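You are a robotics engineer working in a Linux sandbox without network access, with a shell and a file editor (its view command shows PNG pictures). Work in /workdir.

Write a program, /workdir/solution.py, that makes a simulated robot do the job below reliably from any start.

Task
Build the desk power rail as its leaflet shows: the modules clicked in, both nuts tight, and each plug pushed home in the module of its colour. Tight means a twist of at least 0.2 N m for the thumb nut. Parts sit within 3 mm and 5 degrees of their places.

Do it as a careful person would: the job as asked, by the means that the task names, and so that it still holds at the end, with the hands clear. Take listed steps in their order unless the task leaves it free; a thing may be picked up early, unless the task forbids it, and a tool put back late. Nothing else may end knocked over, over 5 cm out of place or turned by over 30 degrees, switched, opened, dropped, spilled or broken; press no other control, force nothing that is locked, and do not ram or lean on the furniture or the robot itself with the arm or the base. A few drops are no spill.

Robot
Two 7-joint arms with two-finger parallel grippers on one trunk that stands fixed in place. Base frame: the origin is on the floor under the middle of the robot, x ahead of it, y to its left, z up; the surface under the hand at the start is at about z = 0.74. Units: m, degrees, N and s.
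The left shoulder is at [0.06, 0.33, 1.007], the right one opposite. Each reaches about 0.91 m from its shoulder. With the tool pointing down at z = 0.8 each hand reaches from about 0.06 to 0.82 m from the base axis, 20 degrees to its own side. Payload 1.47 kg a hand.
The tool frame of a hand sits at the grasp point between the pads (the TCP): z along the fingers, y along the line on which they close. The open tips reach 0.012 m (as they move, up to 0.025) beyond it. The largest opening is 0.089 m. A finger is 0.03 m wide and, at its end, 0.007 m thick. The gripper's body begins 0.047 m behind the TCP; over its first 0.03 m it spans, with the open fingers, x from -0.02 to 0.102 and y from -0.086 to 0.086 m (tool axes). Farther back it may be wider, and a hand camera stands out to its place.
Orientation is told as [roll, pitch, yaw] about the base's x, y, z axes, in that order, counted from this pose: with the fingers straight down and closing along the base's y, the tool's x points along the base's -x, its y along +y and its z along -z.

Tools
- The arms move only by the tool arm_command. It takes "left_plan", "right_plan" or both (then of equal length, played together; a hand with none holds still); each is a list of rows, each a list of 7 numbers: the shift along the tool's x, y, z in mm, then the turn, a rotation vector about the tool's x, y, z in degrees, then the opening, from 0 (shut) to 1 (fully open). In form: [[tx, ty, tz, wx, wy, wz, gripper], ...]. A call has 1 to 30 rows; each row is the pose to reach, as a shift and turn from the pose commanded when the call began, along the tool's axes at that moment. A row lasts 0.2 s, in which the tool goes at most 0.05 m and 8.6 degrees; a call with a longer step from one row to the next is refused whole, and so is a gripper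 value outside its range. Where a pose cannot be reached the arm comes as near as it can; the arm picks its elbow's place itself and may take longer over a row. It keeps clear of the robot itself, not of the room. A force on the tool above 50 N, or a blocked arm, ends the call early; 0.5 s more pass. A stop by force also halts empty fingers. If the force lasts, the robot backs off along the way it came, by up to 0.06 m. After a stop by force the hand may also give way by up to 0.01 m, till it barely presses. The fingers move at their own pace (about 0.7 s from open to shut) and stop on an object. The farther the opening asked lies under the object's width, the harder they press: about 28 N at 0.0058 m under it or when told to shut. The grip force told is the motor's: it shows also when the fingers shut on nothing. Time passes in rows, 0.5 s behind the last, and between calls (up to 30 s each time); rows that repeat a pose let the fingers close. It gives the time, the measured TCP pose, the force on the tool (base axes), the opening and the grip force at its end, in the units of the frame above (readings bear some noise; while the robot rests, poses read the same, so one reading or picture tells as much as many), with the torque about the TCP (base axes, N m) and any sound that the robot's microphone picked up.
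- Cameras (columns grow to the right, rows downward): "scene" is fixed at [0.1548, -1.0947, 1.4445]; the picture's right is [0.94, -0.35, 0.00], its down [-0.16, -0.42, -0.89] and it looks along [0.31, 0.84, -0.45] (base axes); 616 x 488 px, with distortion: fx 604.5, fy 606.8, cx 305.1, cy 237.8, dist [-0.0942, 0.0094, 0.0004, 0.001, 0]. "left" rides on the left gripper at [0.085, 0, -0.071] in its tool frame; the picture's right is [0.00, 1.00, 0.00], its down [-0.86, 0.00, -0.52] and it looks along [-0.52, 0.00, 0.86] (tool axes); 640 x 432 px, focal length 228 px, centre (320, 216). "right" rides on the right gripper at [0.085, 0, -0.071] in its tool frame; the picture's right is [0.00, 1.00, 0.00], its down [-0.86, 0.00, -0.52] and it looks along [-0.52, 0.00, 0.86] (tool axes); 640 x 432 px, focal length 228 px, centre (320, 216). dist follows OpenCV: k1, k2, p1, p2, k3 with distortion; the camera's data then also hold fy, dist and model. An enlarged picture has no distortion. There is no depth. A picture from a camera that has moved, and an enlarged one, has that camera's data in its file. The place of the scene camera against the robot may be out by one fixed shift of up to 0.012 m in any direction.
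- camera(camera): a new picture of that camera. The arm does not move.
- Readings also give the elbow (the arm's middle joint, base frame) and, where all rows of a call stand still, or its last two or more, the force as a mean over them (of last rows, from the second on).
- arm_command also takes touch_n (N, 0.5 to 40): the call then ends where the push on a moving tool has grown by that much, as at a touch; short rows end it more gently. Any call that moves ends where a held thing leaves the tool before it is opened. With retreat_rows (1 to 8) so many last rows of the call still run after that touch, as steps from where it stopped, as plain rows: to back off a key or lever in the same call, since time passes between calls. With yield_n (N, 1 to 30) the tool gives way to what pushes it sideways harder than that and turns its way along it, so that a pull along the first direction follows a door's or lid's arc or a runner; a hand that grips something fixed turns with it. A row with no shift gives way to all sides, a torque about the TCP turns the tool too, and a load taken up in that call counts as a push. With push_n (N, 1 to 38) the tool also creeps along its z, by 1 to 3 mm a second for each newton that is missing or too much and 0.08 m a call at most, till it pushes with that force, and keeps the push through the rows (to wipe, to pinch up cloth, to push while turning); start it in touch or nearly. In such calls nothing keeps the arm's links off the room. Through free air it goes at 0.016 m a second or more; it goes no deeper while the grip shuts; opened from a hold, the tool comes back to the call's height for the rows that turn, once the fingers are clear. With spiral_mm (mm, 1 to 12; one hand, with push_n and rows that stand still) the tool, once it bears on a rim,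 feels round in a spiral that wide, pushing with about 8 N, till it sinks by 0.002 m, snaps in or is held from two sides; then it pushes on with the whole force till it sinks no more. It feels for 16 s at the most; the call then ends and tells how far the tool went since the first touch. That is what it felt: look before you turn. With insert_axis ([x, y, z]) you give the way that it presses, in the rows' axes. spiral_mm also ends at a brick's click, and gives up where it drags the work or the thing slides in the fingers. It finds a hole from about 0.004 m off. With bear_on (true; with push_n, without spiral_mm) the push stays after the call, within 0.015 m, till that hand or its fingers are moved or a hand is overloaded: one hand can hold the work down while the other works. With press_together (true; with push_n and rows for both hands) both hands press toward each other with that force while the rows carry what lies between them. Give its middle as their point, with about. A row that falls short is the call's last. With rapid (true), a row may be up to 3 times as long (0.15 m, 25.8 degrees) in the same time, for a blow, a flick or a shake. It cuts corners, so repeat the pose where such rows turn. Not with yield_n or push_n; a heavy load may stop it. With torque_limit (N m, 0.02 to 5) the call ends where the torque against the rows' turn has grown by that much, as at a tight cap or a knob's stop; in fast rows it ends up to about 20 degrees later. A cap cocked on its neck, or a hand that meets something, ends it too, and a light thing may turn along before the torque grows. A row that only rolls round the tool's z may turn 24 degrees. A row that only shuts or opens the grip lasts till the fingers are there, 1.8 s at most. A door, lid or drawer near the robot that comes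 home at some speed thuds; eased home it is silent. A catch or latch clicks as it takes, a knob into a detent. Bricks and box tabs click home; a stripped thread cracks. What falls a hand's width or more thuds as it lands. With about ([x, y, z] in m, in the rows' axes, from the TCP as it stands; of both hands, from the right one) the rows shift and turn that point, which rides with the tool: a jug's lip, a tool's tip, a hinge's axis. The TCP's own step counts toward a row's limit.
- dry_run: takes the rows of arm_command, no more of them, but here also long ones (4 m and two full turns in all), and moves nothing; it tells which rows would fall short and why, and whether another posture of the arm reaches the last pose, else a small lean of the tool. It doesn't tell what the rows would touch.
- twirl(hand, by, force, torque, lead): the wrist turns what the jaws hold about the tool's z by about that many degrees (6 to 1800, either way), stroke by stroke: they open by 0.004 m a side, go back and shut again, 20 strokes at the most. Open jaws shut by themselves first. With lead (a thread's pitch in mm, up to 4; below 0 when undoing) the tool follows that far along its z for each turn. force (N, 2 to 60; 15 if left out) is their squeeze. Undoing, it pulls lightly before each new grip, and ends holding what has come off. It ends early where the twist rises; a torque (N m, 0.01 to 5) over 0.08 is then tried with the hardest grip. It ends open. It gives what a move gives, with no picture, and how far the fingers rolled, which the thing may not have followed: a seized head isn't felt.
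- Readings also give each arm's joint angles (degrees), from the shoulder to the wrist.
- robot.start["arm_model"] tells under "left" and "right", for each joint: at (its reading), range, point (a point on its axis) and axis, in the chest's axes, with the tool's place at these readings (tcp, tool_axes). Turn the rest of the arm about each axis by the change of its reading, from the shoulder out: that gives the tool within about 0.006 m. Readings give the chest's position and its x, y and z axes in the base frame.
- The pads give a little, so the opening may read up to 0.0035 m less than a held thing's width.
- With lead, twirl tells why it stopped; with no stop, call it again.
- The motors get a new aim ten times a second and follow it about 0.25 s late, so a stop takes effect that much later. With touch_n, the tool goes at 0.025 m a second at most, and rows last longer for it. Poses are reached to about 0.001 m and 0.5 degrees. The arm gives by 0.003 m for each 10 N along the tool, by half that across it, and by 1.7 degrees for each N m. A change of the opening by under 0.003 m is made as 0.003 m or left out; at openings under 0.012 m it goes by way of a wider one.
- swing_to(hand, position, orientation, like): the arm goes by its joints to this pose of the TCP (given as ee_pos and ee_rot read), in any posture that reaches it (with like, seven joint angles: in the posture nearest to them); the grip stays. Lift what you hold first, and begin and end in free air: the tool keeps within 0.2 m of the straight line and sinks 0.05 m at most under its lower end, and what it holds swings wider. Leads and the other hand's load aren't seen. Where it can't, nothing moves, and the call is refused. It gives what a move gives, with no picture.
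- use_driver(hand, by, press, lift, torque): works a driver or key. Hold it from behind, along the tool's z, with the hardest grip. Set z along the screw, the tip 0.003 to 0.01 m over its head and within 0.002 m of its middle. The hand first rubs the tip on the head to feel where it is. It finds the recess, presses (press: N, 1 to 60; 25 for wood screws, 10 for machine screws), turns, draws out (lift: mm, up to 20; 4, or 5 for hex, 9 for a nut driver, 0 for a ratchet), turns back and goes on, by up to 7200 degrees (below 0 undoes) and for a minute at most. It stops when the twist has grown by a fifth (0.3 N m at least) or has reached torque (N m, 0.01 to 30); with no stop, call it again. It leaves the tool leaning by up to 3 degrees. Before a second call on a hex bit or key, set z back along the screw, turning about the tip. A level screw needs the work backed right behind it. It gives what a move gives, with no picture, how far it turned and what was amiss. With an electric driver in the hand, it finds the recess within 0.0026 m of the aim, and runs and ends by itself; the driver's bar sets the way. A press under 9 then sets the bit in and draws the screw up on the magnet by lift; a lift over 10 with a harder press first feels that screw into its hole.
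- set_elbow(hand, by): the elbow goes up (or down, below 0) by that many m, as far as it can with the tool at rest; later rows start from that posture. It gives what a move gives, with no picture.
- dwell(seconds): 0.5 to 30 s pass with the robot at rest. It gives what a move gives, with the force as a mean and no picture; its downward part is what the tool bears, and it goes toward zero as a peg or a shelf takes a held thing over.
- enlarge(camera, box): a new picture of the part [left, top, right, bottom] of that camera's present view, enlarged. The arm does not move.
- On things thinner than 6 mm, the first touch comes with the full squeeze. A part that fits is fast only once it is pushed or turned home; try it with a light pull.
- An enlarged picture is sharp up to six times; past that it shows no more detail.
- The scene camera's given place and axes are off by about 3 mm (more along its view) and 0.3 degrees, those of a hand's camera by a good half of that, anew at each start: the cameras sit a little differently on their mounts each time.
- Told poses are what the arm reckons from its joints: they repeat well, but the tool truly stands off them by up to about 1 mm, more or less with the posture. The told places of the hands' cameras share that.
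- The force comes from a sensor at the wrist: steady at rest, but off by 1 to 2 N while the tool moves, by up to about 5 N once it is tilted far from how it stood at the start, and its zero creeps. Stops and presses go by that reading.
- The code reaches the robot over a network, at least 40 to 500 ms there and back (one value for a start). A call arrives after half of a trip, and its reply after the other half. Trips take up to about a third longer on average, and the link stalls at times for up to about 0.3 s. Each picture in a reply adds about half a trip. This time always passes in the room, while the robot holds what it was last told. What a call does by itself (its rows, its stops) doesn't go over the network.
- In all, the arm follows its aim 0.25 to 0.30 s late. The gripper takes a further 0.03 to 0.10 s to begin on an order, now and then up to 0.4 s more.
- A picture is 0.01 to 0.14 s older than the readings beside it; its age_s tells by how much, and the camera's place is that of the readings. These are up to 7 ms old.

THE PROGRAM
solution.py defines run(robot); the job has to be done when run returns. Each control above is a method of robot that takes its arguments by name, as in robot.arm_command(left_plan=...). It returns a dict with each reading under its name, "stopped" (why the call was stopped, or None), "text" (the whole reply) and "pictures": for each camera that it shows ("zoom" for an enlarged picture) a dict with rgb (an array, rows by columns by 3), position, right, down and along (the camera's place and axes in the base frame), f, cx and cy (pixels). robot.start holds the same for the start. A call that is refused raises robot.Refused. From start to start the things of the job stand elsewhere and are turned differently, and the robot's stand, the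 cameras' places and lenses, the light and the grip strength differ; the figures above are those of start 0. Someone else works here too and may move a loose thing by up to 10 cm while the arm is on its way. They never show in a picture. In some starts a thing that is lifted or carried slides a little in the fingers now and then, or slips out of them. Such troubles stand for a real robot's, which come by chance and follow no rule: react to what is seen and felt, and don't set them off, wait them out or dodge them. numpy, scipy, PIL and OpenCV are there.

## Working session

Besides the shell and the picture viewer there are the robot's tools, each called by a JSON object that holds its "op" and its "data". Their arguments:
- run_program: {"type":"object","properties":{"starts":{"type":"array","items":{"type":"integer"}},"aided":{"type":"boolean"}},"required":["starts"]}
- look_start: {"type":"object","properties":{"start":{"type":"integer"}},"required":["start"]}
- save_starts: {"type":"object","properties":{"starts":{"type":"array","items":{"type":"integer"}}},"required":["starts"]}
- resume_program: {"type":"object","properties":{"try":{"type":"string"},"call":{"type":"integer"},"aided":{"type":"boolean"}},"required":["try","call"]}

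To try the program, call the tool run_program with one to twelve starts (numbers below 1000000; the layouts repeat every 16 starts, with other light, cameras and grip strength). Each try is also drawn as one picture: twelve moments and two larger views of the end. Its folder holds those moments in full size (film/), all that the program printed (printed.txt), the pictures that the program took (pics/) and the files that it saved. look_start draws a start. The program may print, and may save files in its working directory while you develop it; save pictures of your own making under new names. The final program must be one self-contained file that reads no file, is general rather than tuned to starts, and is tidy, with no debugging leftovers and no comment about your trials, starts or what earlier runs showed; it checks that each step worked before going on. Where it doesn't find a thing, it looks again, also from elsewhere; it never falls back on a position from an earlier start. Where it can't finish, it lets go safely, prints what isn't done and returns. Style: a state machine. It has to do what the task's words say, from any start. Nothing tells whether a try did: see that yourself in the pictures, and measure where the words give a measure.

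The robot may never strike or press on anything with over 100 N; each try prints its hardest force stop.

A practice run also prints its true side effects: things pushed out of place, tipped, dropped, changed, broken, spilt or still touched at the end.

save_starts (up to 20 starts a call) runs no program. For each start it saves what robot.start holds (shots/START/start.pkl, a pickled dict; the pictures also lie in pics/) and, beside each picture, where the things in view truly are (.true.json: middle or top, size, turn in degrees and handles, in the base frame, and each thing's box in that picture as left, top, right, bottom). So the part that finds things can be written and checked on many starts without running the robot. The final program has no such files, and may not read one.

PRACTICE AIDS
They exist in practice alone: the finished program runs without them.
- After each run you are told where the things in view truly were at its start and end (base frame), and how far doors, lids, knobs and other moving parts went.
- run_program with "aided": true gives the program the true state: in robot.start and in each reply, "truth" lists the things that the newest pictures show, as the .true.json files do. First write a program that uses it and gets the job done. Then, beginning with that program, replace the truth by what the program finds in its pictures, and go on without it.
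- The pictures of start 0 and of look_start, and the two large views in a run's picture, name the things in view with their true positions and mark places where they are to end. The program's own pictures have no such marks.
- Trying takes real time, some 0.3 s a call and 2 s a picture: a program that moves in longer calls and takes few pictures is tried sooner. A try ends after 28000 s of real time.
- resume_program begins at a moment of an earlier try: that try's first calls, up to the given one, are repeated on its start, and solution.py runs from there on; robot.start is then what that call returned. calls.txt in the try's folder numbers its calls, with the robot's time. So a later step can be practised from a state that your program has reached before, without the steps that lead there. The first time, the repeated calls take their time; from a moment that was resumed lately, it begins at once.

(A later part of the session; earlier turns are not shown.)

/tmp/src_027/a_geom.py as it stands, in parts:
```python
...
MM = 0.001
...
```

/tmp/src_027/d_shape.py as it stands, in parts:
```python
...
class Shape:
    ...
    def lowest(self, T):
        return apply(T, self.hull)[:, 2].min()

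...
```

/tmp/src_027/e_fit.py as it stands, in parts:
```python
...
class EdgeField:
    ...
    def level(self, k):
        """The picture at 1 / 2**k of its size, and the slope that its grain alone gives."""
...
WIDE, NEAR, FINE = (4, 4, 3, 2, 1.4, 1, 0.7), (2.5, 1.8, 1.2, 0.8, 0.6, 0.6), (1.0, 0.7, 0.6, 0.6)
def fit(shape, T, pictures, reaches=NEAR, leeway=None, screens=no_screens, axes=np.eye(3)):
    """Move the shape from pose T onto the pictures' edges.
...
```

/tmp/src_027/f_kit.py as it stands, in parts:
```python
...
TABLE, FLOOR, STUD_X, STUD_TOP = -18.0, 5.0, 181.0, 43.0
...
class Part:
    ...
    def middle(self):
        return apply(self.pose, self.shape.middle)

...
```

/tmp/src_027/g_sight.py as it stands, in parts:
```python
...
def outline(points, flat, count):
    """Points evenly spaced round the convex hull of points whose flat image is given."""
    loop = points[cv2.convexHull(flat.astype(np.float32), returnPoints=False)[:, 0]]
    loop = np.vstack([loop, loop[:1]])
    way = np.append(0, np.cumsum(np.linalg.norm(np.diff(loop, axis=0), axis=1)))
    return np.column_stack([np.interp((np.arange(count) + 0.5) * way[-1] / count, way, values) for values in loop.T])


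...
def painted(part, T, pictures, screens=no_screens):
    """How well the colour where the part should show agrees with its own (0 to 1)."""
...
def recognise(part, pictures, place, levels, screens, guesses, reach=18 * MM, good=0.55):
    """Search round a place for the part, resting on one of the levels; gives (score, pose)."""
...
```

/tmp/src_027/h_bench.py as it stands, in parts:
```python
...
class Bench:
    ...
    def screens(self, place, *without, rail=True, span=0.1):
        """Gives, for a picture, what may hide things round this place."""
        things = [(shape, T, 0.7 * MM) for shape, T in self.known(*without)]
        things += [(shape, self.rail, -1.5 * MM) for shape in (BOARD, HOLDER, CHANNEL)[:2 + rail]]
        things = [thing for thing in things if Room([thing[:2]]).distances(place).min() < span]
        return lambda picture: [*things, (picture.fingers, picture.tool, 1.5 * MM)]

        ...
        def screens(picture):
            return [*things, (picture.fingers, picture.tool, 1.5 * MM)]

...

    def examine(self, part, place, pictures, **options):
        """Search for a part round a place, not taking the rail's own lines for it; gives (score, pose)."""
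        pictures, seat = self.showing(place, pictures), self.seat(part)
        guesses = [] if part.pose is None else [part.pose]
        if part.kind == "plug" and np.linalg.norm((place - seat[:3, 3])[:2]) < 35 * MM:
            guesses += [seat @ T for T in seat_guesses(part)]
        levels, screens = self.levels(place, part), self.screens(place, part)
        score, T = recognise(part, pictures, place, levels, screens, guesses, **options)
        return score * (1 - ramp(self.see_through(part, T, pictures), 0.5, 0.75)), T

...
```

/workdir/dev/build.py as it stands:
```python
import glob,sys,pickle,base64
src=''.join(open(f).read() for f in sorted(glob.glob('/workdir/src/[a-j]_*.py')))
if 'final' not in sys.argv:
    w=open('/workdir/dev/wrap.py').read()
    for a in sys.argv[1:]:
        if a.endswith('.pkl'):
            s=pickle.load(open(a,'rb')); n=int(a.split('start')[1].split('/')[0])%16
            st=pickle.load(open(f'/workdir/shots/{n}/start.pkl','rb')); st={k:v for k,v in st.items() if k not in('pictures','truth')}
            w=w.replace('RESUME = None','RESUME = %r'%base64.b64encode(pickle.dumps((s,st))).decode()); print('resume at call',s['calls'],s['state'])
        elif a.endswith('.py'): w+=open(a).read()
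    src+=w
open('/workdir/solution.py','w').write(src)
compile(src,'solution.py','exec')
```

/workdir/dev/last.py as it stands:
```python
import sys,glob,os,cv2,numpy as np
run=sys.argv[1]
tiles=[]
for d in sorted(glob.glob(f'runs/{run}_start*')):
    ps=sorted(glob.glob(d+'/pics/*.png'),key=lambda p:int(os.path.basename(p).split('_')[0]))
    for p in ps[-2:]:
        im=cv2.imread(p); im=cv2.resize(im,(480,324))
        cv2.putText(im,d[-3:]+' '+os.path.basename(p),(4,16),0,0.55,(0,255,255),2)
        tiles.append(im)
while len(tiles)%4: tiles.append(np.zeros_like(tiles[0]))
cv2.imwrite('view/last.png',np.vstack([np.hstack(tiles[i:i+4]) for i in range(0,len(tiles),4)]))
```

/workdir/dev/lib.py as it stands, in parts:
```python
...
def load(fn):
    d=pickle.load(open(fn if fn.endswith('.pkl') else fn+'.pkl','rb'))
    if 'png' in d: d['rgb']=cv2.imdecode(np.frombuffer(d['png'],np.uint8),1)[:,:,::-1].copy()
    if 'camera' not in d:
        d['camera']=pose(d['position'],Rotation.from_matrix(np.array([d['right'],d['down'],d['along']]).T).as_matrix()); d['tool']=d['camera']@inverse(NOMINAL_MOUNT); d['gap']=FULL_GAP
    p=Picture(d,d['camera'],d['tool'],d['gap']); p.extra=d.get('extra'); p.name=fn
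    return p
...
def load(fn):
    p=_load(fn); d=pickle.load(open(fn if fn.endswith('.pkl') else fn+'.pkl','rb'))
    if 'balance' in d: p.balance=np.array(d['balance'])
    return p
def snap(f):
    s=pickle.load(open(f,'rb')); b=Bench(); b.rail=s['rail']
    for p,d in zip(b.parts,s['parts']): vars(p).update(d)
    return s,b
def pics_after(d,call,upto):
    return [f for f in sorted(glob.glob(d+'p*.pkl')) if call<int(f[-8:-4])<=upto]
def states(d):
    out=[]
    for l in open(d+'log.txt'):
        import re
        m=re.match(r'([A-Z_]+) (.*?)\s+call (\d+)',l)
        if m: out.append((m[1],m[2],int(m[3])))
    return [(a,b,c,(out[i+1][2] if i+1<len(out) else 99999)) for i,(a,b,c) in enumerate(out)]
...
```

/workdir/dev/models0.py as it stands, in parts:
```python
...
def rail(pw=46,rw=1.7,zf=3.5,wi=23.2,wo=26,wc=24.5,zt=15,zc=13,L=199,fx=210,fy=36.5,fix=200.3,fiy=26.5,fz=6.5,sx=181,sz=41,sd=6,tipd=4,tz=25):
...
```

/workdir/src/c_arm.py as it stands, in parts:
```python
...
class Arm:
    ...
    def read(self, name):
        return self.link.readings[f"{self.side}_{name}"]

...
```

```bash
cd /workdir && grep -n "^def settle(" -A18 src/g_sight.py; cat > dev/t64.py <<'E'
exec(open('/workdir/dev/lib.py').read())
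for arg in sys.argv[1:]:
    r,a=arg.split('@'); a=int(a); d='/workdir/runs/%s/'%r
    e=[x[3] for x in states(d) if x[2]==a and x[0]=='LOCATE'][0]
    s,b=snap(d+'s%04d_LOCATE.pkl'%a); part=b.parts[s['part']]
    pics=[load(f) for f in pics_after(d,a,e)]; place=part.middle
    sc,T=b.examine(part,place,pics); scr=b.screens(place,part)
    print(arg,'%.2f'%sc,'painted %.2f'%painted(part,T,pics,scr),'fit',['%.2f'%fit(part.shape,T,pics,R,screens=scr)[1] for R in (FINE,WIDE,(2,1.5,1.2,1.2))],'single',['%.2f'%fit(part.shape,T,[p],FINE,screens=scr)[1] for p in pics],'mm/px %.2f'%(np.linalg.norm(place-pics[0].eye)/pics[0].f/MM),'grain %.2f'%pics[0].field.level(0)[1], 'mean',pics[0].rgb.mean().round())
E
python3 dev/t64.py 033_start236@579 033_start236@603 033_start236@626 033_start236@678 033_start236@710 021_start60@595; grep -A14 "LOCATE first end block  call 710" runs/033_start236/log.txt | grep -v '#' | cut -c1-120;  grep -A50 "LOCATE first end block  call 710" runs/033_start236/log.txt | grep -E "pose_under|held_pose"| cut -c1-120; python3 dev/seg.py 033_start235 82 98 | cut -c1-150
```

```text
237:def settle(part, T, pictures, levels, screens):
238-    """Fit a part freely and as lying flat, which wins unless it fits worse; gives (score, pose)."""
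239-    shape = part.shape
240-    flat, flat_score = fit(shape, lying_flat(shape, T, levels), pictures, WIDE[2:] + FINE, LYING, screens)
241-    T, score = fit(shape, T, pictures, WIDE[2:] + FINE, screens=screens)
242-    score, T = max((flat_score, flat), (0.9 * score, T), key=first)
243-    score *= ramp(painted(part, T, pictures, screens), *((0.5, 0.92) if part.colour == "white" else (0.1, 0.7)))
244-    score *= 0.3 + 0.7 * ramp(outlined(shape, T, pictures, screens), 0.55, 0.88)
245-    if part.kind == "plug" and T[2, 2] < -0.7:
246-        score *= 0.75
247-    buried = Room([thing[:2] for thing in screens(pictures[0])]).distances(apply(T, shape.middle)).min() < 1 * MM
248-    return float(score * ramp(shape.lowest(T) - min(levels), -9 * MM, -4 * MM) * (not buried)), T
249-
250-
251-def recognise(part, pictures, place, levels, screens, guesses, reach=18 * MM, good=0.55):
252-    """Search round a place for the part, resting on one of the levels; gives (score, pose)."""
253-    shape = part.shape
254-    centre = [*place[:2], np.mean(levels) + 12 * MM]
255-    plans = [Plan(picture, centre, shape.radius + reach + 35 * MM, 1.3 * MM) for picture in pictures]
033_start236@579 0.23 painted 1.00 fit ['0.66', '0.69', '0.76'] single ['0.71', '0.72'] mm/px 0.39 grain 0.35 mean 107.0
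033_start236@603 0.22 painted 1.00 fit ['0.64', '0.67', '0.75'] single ['0.72', '0.72'] mm/px 0.38 grain 0.35 mean 104.0
033_start236@626 0.19 painted 1.00 fit ['0.64', '0.66', '0.73'] single ['0.65', '0.69'] mm/px 0.46 grain 0.31 mean 106.0
033_start236@678 0.18 painted 1.00 fit ['0.61', '0.63', '0.72'] single ['0.76', '0.63'] mm/px 0.39 grain 0.34 mean 106.0
033_start236@710 0.29 painted 1.00 fit ['0.55', '0.60', '0.72'] single ['0.75', '0.67'] mm/px 0.41 grain 0.30 mean 111.0
021_start60@595 0.26 painted 0.97 fit ['0.63', '0.67', '0.77'] single ['0.71', '0.73'] mm/px 0.38 grain 0.56 mean 144.0
LOCATE first end block  call 710 t1402 real 1732
  examine first end block 0.29 [384.7 117.1 751. ] tilt 0
  located [384.7 117.1 751. ] tilt 0 head 120 False
PLAN first end block  call 715 t1415 real 1743
  move first end block left final w44 lean 0>0 goal [529.2 197.3 762.8] r[  0.   -0.  -89.9]
PICK first end block  call 715 t1415 real 1745
  pose_under_hand 0.80 moved [ 0.2  0.  -0.1]
  held_pose 0.78 shift(tool) [-0.  -0.1  0.5] r[-0.  -0.2 -0. ]
  held_pose 0.84 shift(tool) [-0.2 -0.   0.2] r[ 0.  -0.2 -0. ]
 #82 t188 l arm1 [384.9 156.8 771.4] [0.2,-24.9,89.8] F [-0.6,0.2,0.9] gap 57.1 J [-10,21,48,134,-42,57,-20]
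 #83 t190 l arm6 [384.8 157.3 816.8] [0.0,-24.9,89.9] F [-0.5,0.1,0.7] gap 57.1 J [-14,12,53,135,-33,60,-28]
CHOOSE first white socket module call 83 t190 real 290
LOCATE first white socket module call 83 t190 real 290
 #84 t196 l arm22 [339.3 201.5 862.5] [0.1,14.9,-134.9] F [-0.7,0.1,0.5] gap 57.1 J [-12,-36,49,161,18,42,64]
 #85 t197 l arm1 [339.6 201.1 862.2] [0.1,14.9,-134.9] F [-0.6,0.1,0.4] gap 88.8 J [-12,-36,49,161,18,42,64]
 #87 t200 l arm9 [339.4 41.1 862.9] [0.1,14.9,-134.9] F [-0.6,0.1,0.4] gap 88.8 J [-32,-22,84,139,10,46,88]
 examine first white socket module 0.65 [384.2 168.4 753.3] tilt 0
 located [384.2 168.4 753.3] tilt 0 head 90 False
PLAN first white socket module call 88 t200 real 301
 move first white socket module left final w45 lean 0>0 goal [529.6 156.8 761.9] r[-0. 0. 90.]
PICK first white socket module call 88 t200 real 301
 #89 t204 l arm8 [339.4 41.4 959.6] [0.1,14.9,-134.8] F [-0.7,0.2,0.3] gap 58.7 J [-18,-29,64,131,12,63,83]
 #90 t206 l arm3 [329.3 41.3 959.7] [0.1,14.9,-134.9] F [-0.8,0.1,0.4] gap 58.7 J [-16,-30,63,132,13,63,83]
 #91 t209 l swi0 [360.2 420.2 999.8] [0.0,-0.3,179.9] F [-0.6,-0.3,0.7] gap 58.7 J [-18,-32,1,141,0,72,-17]
 #92 t213 l arm16 [383.9 166.4 822.1] [-0.2,0.1,-90.3] F [-0.8,0.2,0.2] gap 58.7 J [-26,-8,54,150,12,36,108]
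 pose_under_hand 0.74 moved [-0.1 -0.3 0.3]
 #94 t215 l arm4 [383.9 166.4 801.6] [-0.2,0.1,-90.3] F [-0.6,0.1,0.0] gap 58.7 J [-28,-3,56,150,5,32,113]
 #95 t217 l arm6 {T: 5} [383.9 166. 776.7] [-0.2,0.1,-90.3] F [-0.5,0.1,0.3] gap 58.7 J [-28,5,54,151,-9,27,123]
 #96 t218 l arm1 [384. 166.1 776.9] [-0.2,0.1,-90.3] F [-0.8,0.3,0.3] gap 37.0 J [-28,5,54,151,-9,27,123]
 #97 t220 l arm1 [384.1 166.1 776.9] [-0.2,0.1,-90.3] F [-0.9,0.2,0.5] gap 58.7 J [-28,5,54,151,-9,27,123]
 !!SETBACK PICK first white socket module the fingers missed the first white socket module
RECOVER first white socket module call 97 t220 real 317
 #98 t222 l arm6 [384.4 166.2 822.8] [0.1,0.0,-89.9] F [-0.9,0.1,0.2] gap 58.7 J [-26,-9,54,150,12,36,108]
SURVEY first white socket module call 98 t222 real 319
```

```bash
cd /workdir && grep -A60 "SURVEY first white socket module  call 98" runs/033_start235/log.txt | grep survey | cut -c1-120; grep -n "^def outlined" -A20 src/g_sight.py; grep -n "def levels" -A14 src/h_bench.py; grep -n "settle(\|recognise(" src/*.py
```

```text
  survey [('first whit', [373, 235, 753]), ('second whi', [468, 425, 771]), ('red socket', [706, 136, 771]), ('blank mod
212:def outlined(shape, T, pictures, screens):
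213-    """The share of the shape's outline across which the colour changes."""
214-    changes = []
215-    for picture in pictures:
216-        points = apply(T, shape.hull)
217-        loop = outline(points, picture.project(points), 60)
218-        toward = unit(picture.eye - loop)
219-        across = unit(np.cross(np.roll(loop, 1, axis=0) - np.roll(loop, -1, axis=0), toward))
220-        sides = [loop + (side * 2.5 * across + 3 * toward) * MM for side in (-1, 1)]
221-        keep = unscreened(picture, sides[0], screens) & unscreened(picture, sides[1], screens)
222-        a, b = (np.log(sample(picture, side[keep]) + 4) for side in sides)
223-        changes += list(ramp(np.linalg.norm(a - b, axis=1), 0.07, 0.2))
224-    return sum(changes) / (len(changes) + 2)
225-
226-
227-def lying_flat(shape, T, levels):
228-    """The nearest pose in which the shape lies on one of its faces on one of the levels."""
229-    R = T[:3, :3]
230-    ups = [R[:, 2], unit(Z - R[2, 2] * R[:, 2] + 1e-9)] if shape is NUT else R.T
231-    up = max(ups, key=lambda axis: abs(axis[2]))
232-    R, middle = align(up * np.sign(up[2]), Z) @ R, apply(T, shape.middle)
73:    def levels(self, place, *without):
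74-        """The heights of the surfaces on which something round this place may rest."""
75-        around = place + np.vstack([ring(0, 0, 0, d, n)[:, :3] for d, n in ((10, 5), (35, 12), (70, 16))])
76-        heights = self.room(*without).heights(around)
77-        heights = heights[(heights > self.rail[2, 3] - 0.025) & (heights < self.rail[2, 3] + 0.04)]
78-        values, counts = np.unique(np.round(heights / (0.5 * MM)) * 0.5 * MM, return_counts=True)
79-        return sorted(values[np.argsort(-counts)][:3]) or [self.rail[2, 3] + TABLE * MM]
80-
81-    def within(self, limits, points, margin=0.0):
82-        local = apply(inverse(self.rail), points)[..., :2]
83-        return ((local > limits[0, :2] - margin) & (local < limits[1, :2] + margin)).all(axis=-1)
84-
85-    def sight_rail(self, place, pictures, loose=(), along=2.0, reach=0.09):
86-        """The rail's pose as these pictures show it round a place; gives (score, pose)."""
87-        back = inverse(self.rail)
src/g_sight.py:237:def settle(part, T, pictures, levels, screens):
src/g_sight.py:251:def recognise(part, pictures, place, levels, screens, guesses, reach=18 * MM, good=0.55):
src/g_sight.py:264:        return [max((settle(part, V, pictures, levels, screens) for V in lookalikes(part, T)), key=merit)
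src/h_bench.py:187:        score, T = recognise(part, pictures, place, levels, screens, guesses, **options)
src/h_bench.py:225:        score, T = settle(part, part.pose, self.showing(place, pictures), levels, screens)
```

```bash
cd /workdir && python3 - <<'E'
def sub(p,old,new):
    s=open(p).read(); assert s.count(old)==1,(p,old); open(p,'w').write(s.replace(old,new))
sub('src/h_bench.py','''        score, T = recognise(part, pictures, place, levels, screens, guesses, **options)
''','''        score, T = recognise(part, pictures, place, levels, screens, guesses, **options)
        if self.blends_in(part, T):
            edges = fit(part.shape, T, pictures, FINE, screens=screens)[1]
            score = max(score, 0.55 * edges * painted(part, T, pictures, screens))
''')
sub('src/h_bench.py','''    def examine(self''','''    def blends_in(self, part, T):
        """Whether a part in this pose lies grey on the grey table, where it shows edges but hardly an outline."""
        return part.colour == "grey" and abs(part.shape.lowest(T) - self.rail[2, 3] - TABLE * MM) < 4 * MM

    def examine(self''')
E
python3 dev/t64.py 033_start236@579 033_start236@603 033_start236@626 033_start236@678 033_start236@710 021_start60@595 | cut -c1-40
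cat > dev/t65.py <<'E'
exec(open('/workdir/dev/lib.py').read())
# a block sought on the table where there is none: beside, and at, other parts
out=[];out2=[]
for r in ['033_start236','033_start235','033_start242','024_start208','021_start60','023_start201']:
    d='/workdir/runs/%s/'%r; n=0
    for st,_,a,e in states(d):
        if st!='LOCATE': continue
        s,b=snap(d+'s%04d_LOCATE.pkl'%a); part=b.parts[s['part']]
        if part.kind!='module' or part.middle[0]>0.4 or n>=4: continue
        n+=1; pics=[load(f) for f in pics_after(d,a,e)]; blk=b.parts[10]; blk.pose=None; place=part.middle
        for dy in (-0.06,0.06): out.append(round(b.examine(blk,place+[0,dy,0],pics)[0],2))
        part.pose=None; out2.append((part.colour,round(b.examine(blk,place,pics)[0],2)))
print('empty',sorted(map(float,out))[::-1]); print('other',sorted([(float(s),c) for c,s in out2])[::-1])
E
python3 dev/t65.py
```

```text
033_start236@579 0.36 painted 1.00 fit [
033_start236@603 0.35 painted 1.00 fit [
033_start236@626 0.35 painted 1.00 fit [
033_start236@678 0.33 painted 1.00 fit [
033_start236@710 0.31 painted 1.00 fit [
021_start60@595 0.34 painted 0.97 fit ['
empty [0.17, 0.13, 0.13, 0.13, 0.13, 0.12, 0.12, 0.11, 0.11, 0.11, 0.11, 0.1, 0.09, 0.09, 0.09, 0.09, 0.09, 0.09, 0.09, 0.08, 0.08, 0.08, 0.08, 0.07, 0.07, 0.06, 0.06, 0.06, 0.06, 0.06, 0.06, 0.06, 0.06, 0.06, 0.06, 0.06, 0.06, 0.06, 0.05, 0.05, 0.05, 0.04, 0.04, 0.04, 0.04, 0.03, 0.03, 0.0]
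other [(0.13, 'yellow'), (0.13, 'orange'), (0.12, 'orange'), (0.11, 'orange'), (0.1, 'yellow'), (0.1, 'white'), (0.1, 'orange'), (0.09, 'yellow'), (0.09, 'orange'), (0.06, 'orange'), (0.05, 'white'), (0.01, 'white'), (0.01, 'red'), (0.0, 'white'), (0.0, 'white'), (0.0, 'white'), (0.0, 'white'), (0.0, 'white'), (0.0, 'white'), (0.0, 'white'), (0.0, 'white'), (0.0, 'white'), (0.0, 'orange'), (0.0, 'orange')]
```

```bash
cd /workdir && python3 dev/build.py final && python3 dev/lint.py && python3 -c "import solution" && grep -n -i -E "open\(|pickle|truth|debug|print\(" solution.py; cp solution.py /tmp/solution_034.py; cp -r src /tmp/src_034; md5sum solution.py
```

```text
unused ['__call__', '__init__', 'choose', 'finish', 'insert', 'locate', 'pick', 'prepare', 'press', 'recover', 'set_down', 'survey', 'tighten', 'verify']
no_screens {'picture'}
lines >120: 0 >130: 0 120
1850:                print(f"Setback with the {self.part.name if self.part else 'rail'}, {self.trouble}.")
2301:            print(f"The hand could not be parked: {setback}")
2303:        print(f"Not done ({self.trouble}): {', '.join(missing)}." if missing else "The power rail is built.")
1ed6151f3b7ef43323c894b42e4493bb  solution.py
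```

{"op": "run_program", "data": {"starts": [243,244,245,246,247,248,249,252], "aided": false}}

```text
start 243: the program ran to its end; ended at 1845 s after 798 calls; force stops 0; side effects: none; picture: runs/034_start243/film.png
truly, at the start (base frame, m): end block middle [0.751, -0.136, 0.769], turned 144.0 degrees; end block middle [0.737, -0.013, 0.769], turned 70.0 degrees; rail fascia middle [0.625, 0.065, 0.763], turned -90.0 degrees; switch module middle [0.485, 0.408, 0.774], turned 89.0 degrees; white socket module middle [0.68, 0.425, 0.772], turned -104.0 degrees; white socket module middle [0.611, 0.31, 0.772], turned -34.0 degrees; red socket module middle [0.7, 0.133, 0.772], turned -56.0 degrees; blank module middle [0.59, -0.246, 0.769], turned -152.0 degrees; usb module middle [0.659, -0.303, 0.769], turned 31.0 degrees; phone module middle [0.751, -0.338, 0.763], turned -90.0 degrees; network module middle [0.51, -0.19, 0.772], turned -90.0 degrees; audio module middle [0.6, -0.19, 0.772], turned -90.0 degrees; video module middle [0.488, -0.315, 0.769], turned -98.0 degrees; thumb nut middle [0.651, -0.205, 0.765], turned 180.0 degrees; thumb nut middle [0.746, -0.228, 0.765], turned 135.0 degrees; red charger middle [0.71, 0.365, 0.787], turned -90.0 degrees
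truly, at the end (base frame, m): end block middle [0.529, -0.116, 0.774], turned -90.0 degrees; rail fascia middle [0.529, 0.065, 0.782], turned -90.0 degrees; white socket module middle [0.529, 0.156, 0.777], turned 90.0 degrees; white socket module middle [0.529, 0.111, 0.777], turned 90.0 degrees; red socket module middle [0.529, 0.064, 0.777], turned -90.0 degrees; blank module middle [0.529, 0.03, 0.777], turned 90.0 degrees; usb module middle [0.529, 0.007, 0.777], turned -90.0 degrees; phone module middle [0.529, -0.016, 0.777], turned -90.0 degrees; network module middle [0.529, -0.038, 0.777], turned -90.0 degrees; audio module middle [0.529, -0.061, 0.777], turned -90.0 degrees; video module middle [0.529, -0.085, 0.777], turned -90.0 degrees; thumb nut middle [0.529, -0.116, 0.795], turned -120.0 degrees; red charger middle [0.529, 0.064, 0.8], turned -90.0 degrees; orange usb stick middle [0.529, 0.007, 0.8], turned -90.0 degrees; blue network tester middle [0.529, -0.038, 0.8], turned -90.0 degrees; purple video stick middle [0.529, -0.085, 0.806], turned -90.0 degrees
Setback with the first white socket module, could not take the part: the first white socket module has moved.
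Setback with the first white socket module, could not look closely at the part: the first white socket module is not where it was seen.
The power rail is built.

start 244: the program ran to its end; ended at 2027 s after 793 calls; force stops 0; side effects: none; picture: runs/034_start244/film.png
truly, at the start (base frame, m): end block middle [0.749, -0.14, 0.769], turned 14.0 degrees; end block middle [0.705, -0.245, 0.769], turned -90.0 degrees; rail fascia middle [0.625, -0.035, 0.763], turned -90.0 degrees; switch module middle [0.628, 0.242, 0.774], turned -118.0 degrees; white socket module middle [0.43, 0.192, 0.762], turned 79.0 degrees; white socket module middle [0.574, 0.354, 0.772], turned -12.0 degrees; red socket module middle [0.7, 0.041, 0.772], turned -72.0 degrees; blank module middle [0.463, -0.34, 0.769], turned 179.0 degrees; usb module middle [0.683, -0.335, 0.769], turned 39.0 degrees; phone module middle [0.736, -0.405, 0.769], turned -36.0 degrees; network module middle [0.6, -0.442, 0.751], turned -97.0 degrees; audio module middle [0.573, -0.356, 0.769], turned -70.0 degrees; video module middle [0.456, -0.399, 0.769], turned 171.0 degrees; thumb nut middle [0.733, -0.348, 0.765], turned 5.0 degrees; thumb nut middle [0.761, -0.23, 0.765], turned -1.0 degrees; red charger middle [0.71, 0.265, 0.787], turned -90.0 degrees
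truly, at the end (base frame, m): end block middle [0.529, -0.217, 0.774], turned -90.0 degrees; rail fascia middle [0.529, -0.036, 0.782], turned -90.0 degrees; switch module middle [0.53, 0.102, 0.779], turned 90.0 degrees; white socket module middle [0.53, 0.01, 0.777], turned -90.0 degrees; white socket module middle [0.53, 0.056, 0.777], turned 90.0 degrees; red socket module middle [0.53, -0.036, 0.777], turned -90.0 degrees; blank module middle [0.53, -0.07, 0.777], turned 90.0 degrees; usb module middle [0.53, -0.093, 0.777], turned -90.0 degrees; phone module middle [0.53, -0.116, 0.777], turned -90.0 degrees; network module middle [0.53, -0.139, 0.777], turned -90.0 degrees; audio module middle [0.529, -0.163, 0.777], turned -90.0 degrees; video module middle [0.529, -0.185, 0.777], turned -90.0 degrees; thumb nut middle [0.529, -0.216, 0.795], turned 121.0 degrees; thumb nut middle [0.53, 0.146, 0.795], turned 111.0 degrees; red charger middle [0.53, -0.036, 0.8], turned -90.0 degrees; orange usb stick middle [0.53, -0.093, 0.8], turned -90.0 degrees
The power rail is built.

start 245: the program ran to its end; ended at 2264 s after 1033 calls; force stops 0; side effects: none; picture: runs/034_start245/film.png
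truly, at the start (base frame, m): end block middle [0.725, -0.024, 0.769], turned -3.0 degrees; end block middle [0.699, 0.086, 0.769], turned 159.0 degrees; rail fascia middle [0.625, 0.115, 0.763], turned -90.0 degrees; switch module middle [0.491, 0.378, 0.774], turned 31.0 degrees; white socket module middle [0.609, 0.385, 0.772], turned -7.0 degrees; white socket module middle [0.488, 0.535, 0.763], turned -99.0 degrees; red socket module middle [0.695, 0.473, 0.772], turned -137.0 degrees; blank module middle [0.51, -0.195, 0.772], turned -90.0 degrees; usb module middle [0.701, -0.293, 0.761], turned -90.0 degrees; phone module middle [0.584, -0.228, 0.769], turned -146.0 degrees; network module middle [0.432, -0.17, 0.76], turned -177.0 degrees; audio module middle [0.651, -0.148, 0.769], turned -144.0 degrees; video module middle [0.504, -0.156, 0.769], turned 104.0 degrees; thumb nut middle [0.739, -0.167, 0.765], turned 8.0 degrees; thumb nut middle [0.734, -0.215, 0.765], turned 24.0 degrees; red charger middle [0.71, 0.415, 0.787], turned -90.0 degrees
truly, at the end (base frame, m): end block middle [0.529, -0.067, 0.774], turned 90.0 degrees; end block middle [0.529, 0.295, 0.774], turned 90.0 degrees; rail fascia middle [0.529, 0.115, 0.782], turned -90.0 degrees; switch module middle [0.529, 0.252, 0.779], turned -90.0 degrees; white socket module middle [0.529, 0.16, 0.777], turned -90.0 degrees; white socket module middle [0.529, 0.206, 0.777], turned 90.0 degrees; red socket module middle [0.529, 0.114, 0.777], turned -90.0 degrees; blank module middle [0.529, 0.079, 0.777], turned -90.0 degrees; usb module middle [0.529, 0.056, 0.777], turned -90.0 degrees; phone module middle [0.529, 0.033, 0.777], turned -90.0 degrees; network module middle [0.529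, 0.01, 0.777], turned -90.0 degrees; audio module middle [0.529, -0.013, 0.777], turned -90.0 degrees; video module middle [0.529, -0.036, 0.777], turned -90.0 degrees; thumb nut middle [0.529, 0.295, 0.795], turned 143.0 degrees; thumb nut middle [0.529, -0.067, 0.795], turned 129.0 degrees; red charger middle [0.529, 0.114, 0.8], turned -90.0 degrees
Setback with the first end block, could not take the part: the part slipped from the fingers.
Setback with the first end block, could not line the part up over its seat: the part slipped from the fingers.
Setback with the first end block, could not line the part up over its seat: the part slipped from the fingers.
Setback with the first thumb nut, could not set the part on the table for a better grasp: the part slipped from the fingers.
The power rail is built.

start 246: the program ran to its end; ended at 1970 s after 815 calls; force stops 0; side effects: none; picture: runs/034_start246/film.png
truly, at the start (base frame, m): end block middle [0.743, -0.209, 0.769], turned 166.0 degrees; end block middle [0.707, -0.28, 0.769], turned -11.0 degrees; rail fascia middle [0.61, -0.111, 0.763], turned -87.0 degrees; switch module middle [0.52, 0.227, 0.774], turned 150.0 degrees; white socket module middle [0.684, 0.336, 0.763], turned -82.0 degrees; white socket module middle [0.458, 0.133, 0.772], turned 19.0 degrees; red socket module middle [0.456, -0.044, 0.772], turned -36.0 degrees; blank module middle [0.508, -0.49, 0.762], turned -90.0 degrees; usb module middle [0.392, -0.331, 0.751], turned 170.0 degrees; phone module middle [0.685, -0.467, 0.769], turned -104.0 degrees; network module middle [0.742, -0.469, 0.769], turned -92.0 degrees; audio module middle [0.746, -0.396, 0.769], turned -33.0 degrees;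 video module middle [0.444, -0.492, 0.751], turned -150.0 degrees; thumb nut middle [0.567, -0.359, 0.765], turned 93.0 degrees; thumb nut middle [0.616, -0.41, 0.765], turned -2.0 degrees; red charger middle [0.71, 0.215, 0.787], turned -90.0 degrees
truly, at the end (base frame, m): end block middle [0.529, 0.096, 0.774], turned 90.0 degrees; end block middle [0.529, -0.266, 0.774], turned 90.0 degrees; rail fascia middle [0.529, -0.086, 0.782], turned -90.0 degrees; switch module middle [0.529, 0.053, 0.779], turned -90.0 degrees; white socket module middle [0.529, 0.006, 0.777], turned 90.0 degrees; white socket module middle [0.529, -0.04, 0.777], turned 90.0 degrees; red socket module middle [0.529, -0.085, 0.777], turned -90.0 degrees; blank module middle [0.529, -0.119, 0.777], turned 90.0 degrees; usb module middle [0.529, -0.143, 0.777], turned -90.0 degrees; phone module middle [0.529, -0.166, 0.777], turned -90.0 degrees; network module middle [0.529, -0.189, 0.777], turned -90.0 degrees; audio module middle [0.529, -0.211, 0.777], turned -90.0 degrees; video module middle [0.529, -0.235, 0.777], turned -90.0 degrees; thumb nut middle [0.529, 0.096, 0.795], turned -161.0 degrees; thumb nut middle [0.529, -0.266, 0.795], turned 103.0 degrees; red charger middle [0.529, -0.085, 0.8], turned -90.0 degrees
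The power rail is built.

start 247: the program ran to its end; ended at 2289 s after 851 calls; force stops 0; side effects: none; picture: runs/034_start247/film.png
truly, at the start (base frame, m): end block middle [0.696, -0.059, 0.769], turned 53.0 degrees; end block middle [0.709, 0.113, 0.769], turned 142.0 degrees; rail fascia middle [0.625, 0.115, 0.763], turned -90.0 degrees; switch module middle [0.43, 0.293, 0.764], turned 176.0 degrees; white socket module middle [0.716, 0.489, 0.772], turned 20.0 degrees; white socket module middle [0.571, 0.482, 0.772], turned 54.0 degrees; red socket module middle [0.465, 0.37, 0.772], turned 133.0 degrees; blank module middle [0.577, -0.156, 0.769], turned 124.0 degrees; usb module middle [0.6, -0.195, 0.772], turned -90.0 degrees; phone module middle [0.703, -0.251, 0.769], turned 162.0 degrees; network module middle [0.428, -0.239, 0.751], turned 59.0 degrees; audio module middle [0.495, -0.146, 0.769], turned 144.0 degrees; video module middle [0.532, -0.312, 0.754], turned -32.0 degrees; thumb nut middle [0.606, -0.314, 0.747], turned -107.0 degrees; thumb nut middle [0.548, -0.234, 0.765], turned 3.0 degrees; red charger middle [0.71, 0.415, 0.787], turned -90.0 degrees
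truly, at the end (base frame, m): end block middle [0.53, -0.067, 0.774], turned -90.0 degrees; end block middle [0.529, 0.296, 0.774], turned 90.0 degrees; rail fascia middle [0.529, 0.115, 0.782], turned -90.0 degrees; switch module middle [0.529, 0.253, 0.779], turned 90.0 degrees; white socket module middle [0.529, 0.206, 0.777], turned -90.0 degrees; white socket module middle [0.529, 0.16, 0.777], turned 90.0 degrees; red socket module middle [0.529, 0.114, 0.777], turned -90.0 degrees; blank module middle [0.529, 0.08, 0.777], turned 90.0 degrees; usb module middle [0.529, 0.057, 0.777], turned -90.0 degrees; phone module middle [0.529, 0.034, 0.777], turned -90.0 degrees; network module middle [0.529, 0.011, 0.777], turned -90.0 degrees; audio module middle [0.529, -0.012, 0.777], turned -90.0 degrees; video module middle [0.529, -0.035, 0.777], turned -90.0 degrees; thumb nut middle [0.53, -0.066, 0.795], turned 99.0 degrees; thumb nut middle [0.529, 0.296, 0.795], turned 108.0 degrees; red charger middle [0.53, 0.114, 0.8], turned -90.0 degrees
Setback with the video module, could not take the part: the video module has moved.
Setback with the video module, could not look closely at the part: the video module is not where it was seen.
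The power rail is built.

start 248: the program ran to its end; ended at 2053 s after 816 calls; force stops 0; side effects: none; picture: runs/034_start248/film.png
truly, at the start (base frame, m): end block middle [0.738, -0.055, 0.769], turned 39.0 degrees; end block middle [0.723, 0.043, 0.769], turned -5.0 degrees; rail fascia middle [0.625, 0.115, 0.763], turned -90.0 degrees; switch module middle [0.6, 0.455, 0.774], turned 54.0 degrees; white socket module middle [0.7, 0.495, 0.772], turned 5.0 degrees; white socket module middle [0.458, 0.305, 0.772], turned 13.0 degrees; red socket module middle [0.466, 0.486, 0.772], turned 71.0 degrees; blank module middle [0.44, -0.167, 0.762], turned 180.0 degrees; usb module middle [0.395, -0.261, 0.751], turned 158.0 degrees; phone module middle [0.757, -0.217, 0.769], turned 15.0 degrees; network module middle [0.515, -0.191, 0.769], turned 162.0 degrees; audio module middle [0.625, -0.195, 0.769], turned -94.0 degrees; video module middle [0.51, -0.25, 0.772], turned -90.0 degrees; thumb nut middle [0.656, -0.258, 0.765], turned 39.0 degrees; thumb nut middle [0.688, -0.188, 0.765], turned 125.0 degrees; red charger middle [0.71, 0.415, 0.787], turned -90.0 degrees
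truly, at the end (base frame, m): end block middle [0.529, 0.295, 0.774], turned -90.0 degrees; rail fascia middle [0.53, 0.115, 0.782], turned -90.0 degrees; switch module middle [0.529, 0.252, 0.779], turned 90.0 degrees; white socket module middle [0.53, 0.206, 0.777], turned 90.0 degrees; white socket module middle [0.53, 0.16, 0.777], turned -90.0 degrees; red socket module middle [0.53, 0.114, 0.777], turned -90.0 degrees; blank module middle [0.53, 0.079, 0.777], turned 90.0 degrees; usb module middle [0.53, 0.056, 0.777], turned -90.0 degrees; phone module middle [0.53, 0.034, 0.777], turned -90.0 degrees; network module middle [0.53, 0.011, 0.777], turned -90.0 degrees; audio module middle [0.53, -0.013, 0.777], turned -90.0 degrees; video module middle [0.53, -0.035, 0.777], turned -90.0 degrees; thumb nut middle [0.53, -0.067, 0.795], turned 143.0 degrees; thumb nut middle [0.529, 0.295, 0.795], turned -130.0 degrees; red charger middle [0.53, 0.114, 0.8], turned -90.0 degrees; orange usb stick middle [0.53, 0.057, 0.8], turned -90.0 degrees
The power rail is built.

start 249: the program ran to its end; ended at 2164 s after 838 calls; force stops 0; side effects: none; picture: runs/034_start249/film.png
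truly, at the start (base frame, m): end block middle [0.703, -0.028, 0.769], turned -152.0 degrees; end block middle [0.699, -0.176, 0.769], turned -118.0 degrees; rail fascia middle [0.625, -0.035, 0.763], turned -90.0 degrees; switch module middle [0.6, 0.23, 0.774], turned -90.0 degrees; white socket module middle [0.689, 0.331, 0.772], turned 57.0 degrees; white socket module middle [0.431, 0.355, 0.762], turned 79.0 degrees; red socket module middle [0.5, 0.275, 0.772], turned 173.0 degrees; blank module middle [0.596, -0.3, 0.769], turned 92.0 degrees; usb module middle [0.451, -0.435, 0.763], turned -103.0 degrees; phone module middle [0.53, -0.325, 0.769], turned -50.0 degrees; network module middle [0.68, -0.399, 0.769], turned -122.0 degrees; audio module middle [0.428, -0.365, 0.754], turned -178.0 degrees; video module middle [0.655, -0.336, 0.769], turned 30.0 degrees; thumb nut middle [0.755, -0.293, 0.765], turned 114.0 degrees; thumb nut middle [0.737, -0.36, 0.765], turned 81.0 degrees; red charger middle [0.71, 0.265, 0.787], turned -90.0 degrees
truly, at the end (base frame, m): end block middle [0.529, 0.145, 0.774], turned 90.0 degrees; rail fascia middle [0.528, -0.035, 0.782], turned -90.0 degrees; switch module middle [0.529, 0.102, 0.779], turned 90.0 degrees; white socket module middle [0.529, 0.01, 0.777], turned -90.0 degrees; white socket module middle [0.529, 0.056, 0.777], turned 90.0 degrees; red socket module middle [0.529, -0.036, 0.777], turned -90.0 degrees; blank module middle [0.529, -0.071, 0.777], turned 90.0 degrees; usb module middle [0.529, -0.093, 0.777], turned -90.0 degrees; phone module middle [0.529, -0.117, 0.777], turned -90.0 degrees; network module middle [0.529, -0.139, 0.777], turned -90.0 degrees; audio module middle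 [0.529, -0.163, 0.777], turned -90.0 degrees; video module middle [0.529, -0.185, 0.777], turned -90.0 degrees; thumb nut middle [0.529, 0.146, 0.795], turned -75.0 degrees; thumb nut middle [0.529, -0.216, 0.795], turned -158.0 degrees; red charger middle [0.529, -0.036, 0.8], turned -90.0 degrees; orange usb stick middle [0.529, -0.093, 0.8], turned -90.0 degrees
Setback with the blank module, could not take the part: the blank module has moved.
Setback with the blank module, could not look closely at the part: the blank module is not where it was seen.
Setback with the first thumb nut, could not line the part up over its seat: the part slipped from the fingers.
The power rail is built.

start 252: the program ran to its end; ended at 2124 s after 963 calls; force stops 0; side effects: none; picture: runs/034_start252/film.png
truly, at the start (base frame, m): end block middle [0.727, -0.116, 0.769], turned 44.0 degrees; end block middle [0.75, 0.006, 0.769], turned -89.0 degrees; rail fascia middle [0.625, 0.015, 0.763], turned -90.0 degrees; switch module middle [0.437, 0.308, 0.767], turned 120.0 degrees; white socket module middle [0.54, 0.275, 0.772], turned 12.0 degrees; white socket module middle [0.578, 0.361, 0.772], turned -107.0 degrees; red socket module middle [0.685, 0.382, 0.772], turned -22.0 degrees; blank module middle [0.474, -0.408, 0.754], turned -106.0 degrees; usb module middle [0.767, -0.32, 0.769], turned -2.0 degrees; phone module middle [0.639, -0.371, 0.769], turned -91.0 degrees; network module middle [0.475, -0.244, 0.769], turned -168.0 degrees; audio module middle [0.652, -0.245, 0.769], turned 17.0 degrees; video module middle [0.563, -0.344, 0.769], turned -139.0 degrees; thumb nut middle [0.589, -0.25, 0.765], turned -100.0 degrees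; thumb nut middle [0.769, -0.385, 0.752], turned -12.0 degrees; red charger middle [0.71, 0.315, 0.787], turned -90.0 degrees
truly, at the end (base frame, m): end block middle [0.529, -0.166, 0.774], turned -90.0 degrees; end block middle [0.529, 0.197, 0.774], turned 90.0 degrees; rail fascia middle [0.529, 0.015, 0.782], turned -90.0 degrees; switch module middle [0.529, 0.153, 0.779], turned -90.0 degrees; white socket module middle [0.529, 0.061, 0.777], turned -90.0 degrees; white socket module middle [0.529, 0.107, 0.777], turned 90.0 degrees; red socket module middle [0.529, 0.015, 0.777], turned -90.0 degrees; blank module middle [0.529, -0.02, 0.777], turned -90.0 degrees; usb module middle [0.529, -0.043, 0.777], turned -90.0 degrees; phone module middle [0.529, -0.066, 0.777], turned -90.0 degrees; network module middle [0.529, -0.089, 0.777], turned -90.0 degrees; audio module middle [0.529, -0.112, 0.777], turned -90.0 degrees; video module middle [0.529, -0.135, 0.777], turned -90.0 degrees; thumb nut middle [0.529, 0.196, 0.795], turned -114.0 degrees; thumb nut middle [0.529, -0.166, 0.795], turned -39.0 degrees; red charger middle [0.529, 0.015, 0.8], turned -90.0 degrees
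Setback with the second white socket module, could not take the part: the second white socket module has moved.
Setback with the second white socket module, could not look closely at the part: the second white socket module is not where it was seen.
Setback with the second thumb nut, could not take the part: the part slipped from the fingers.
The power rail is built.
```

```bash
cd /workdir && md5sum solution.py && wc -l solution.py && python3 dev/last.py 034
```

```text
1ed6151f3b7ef43323c894b42e4493bb  solution.py
2314 solution.py
```

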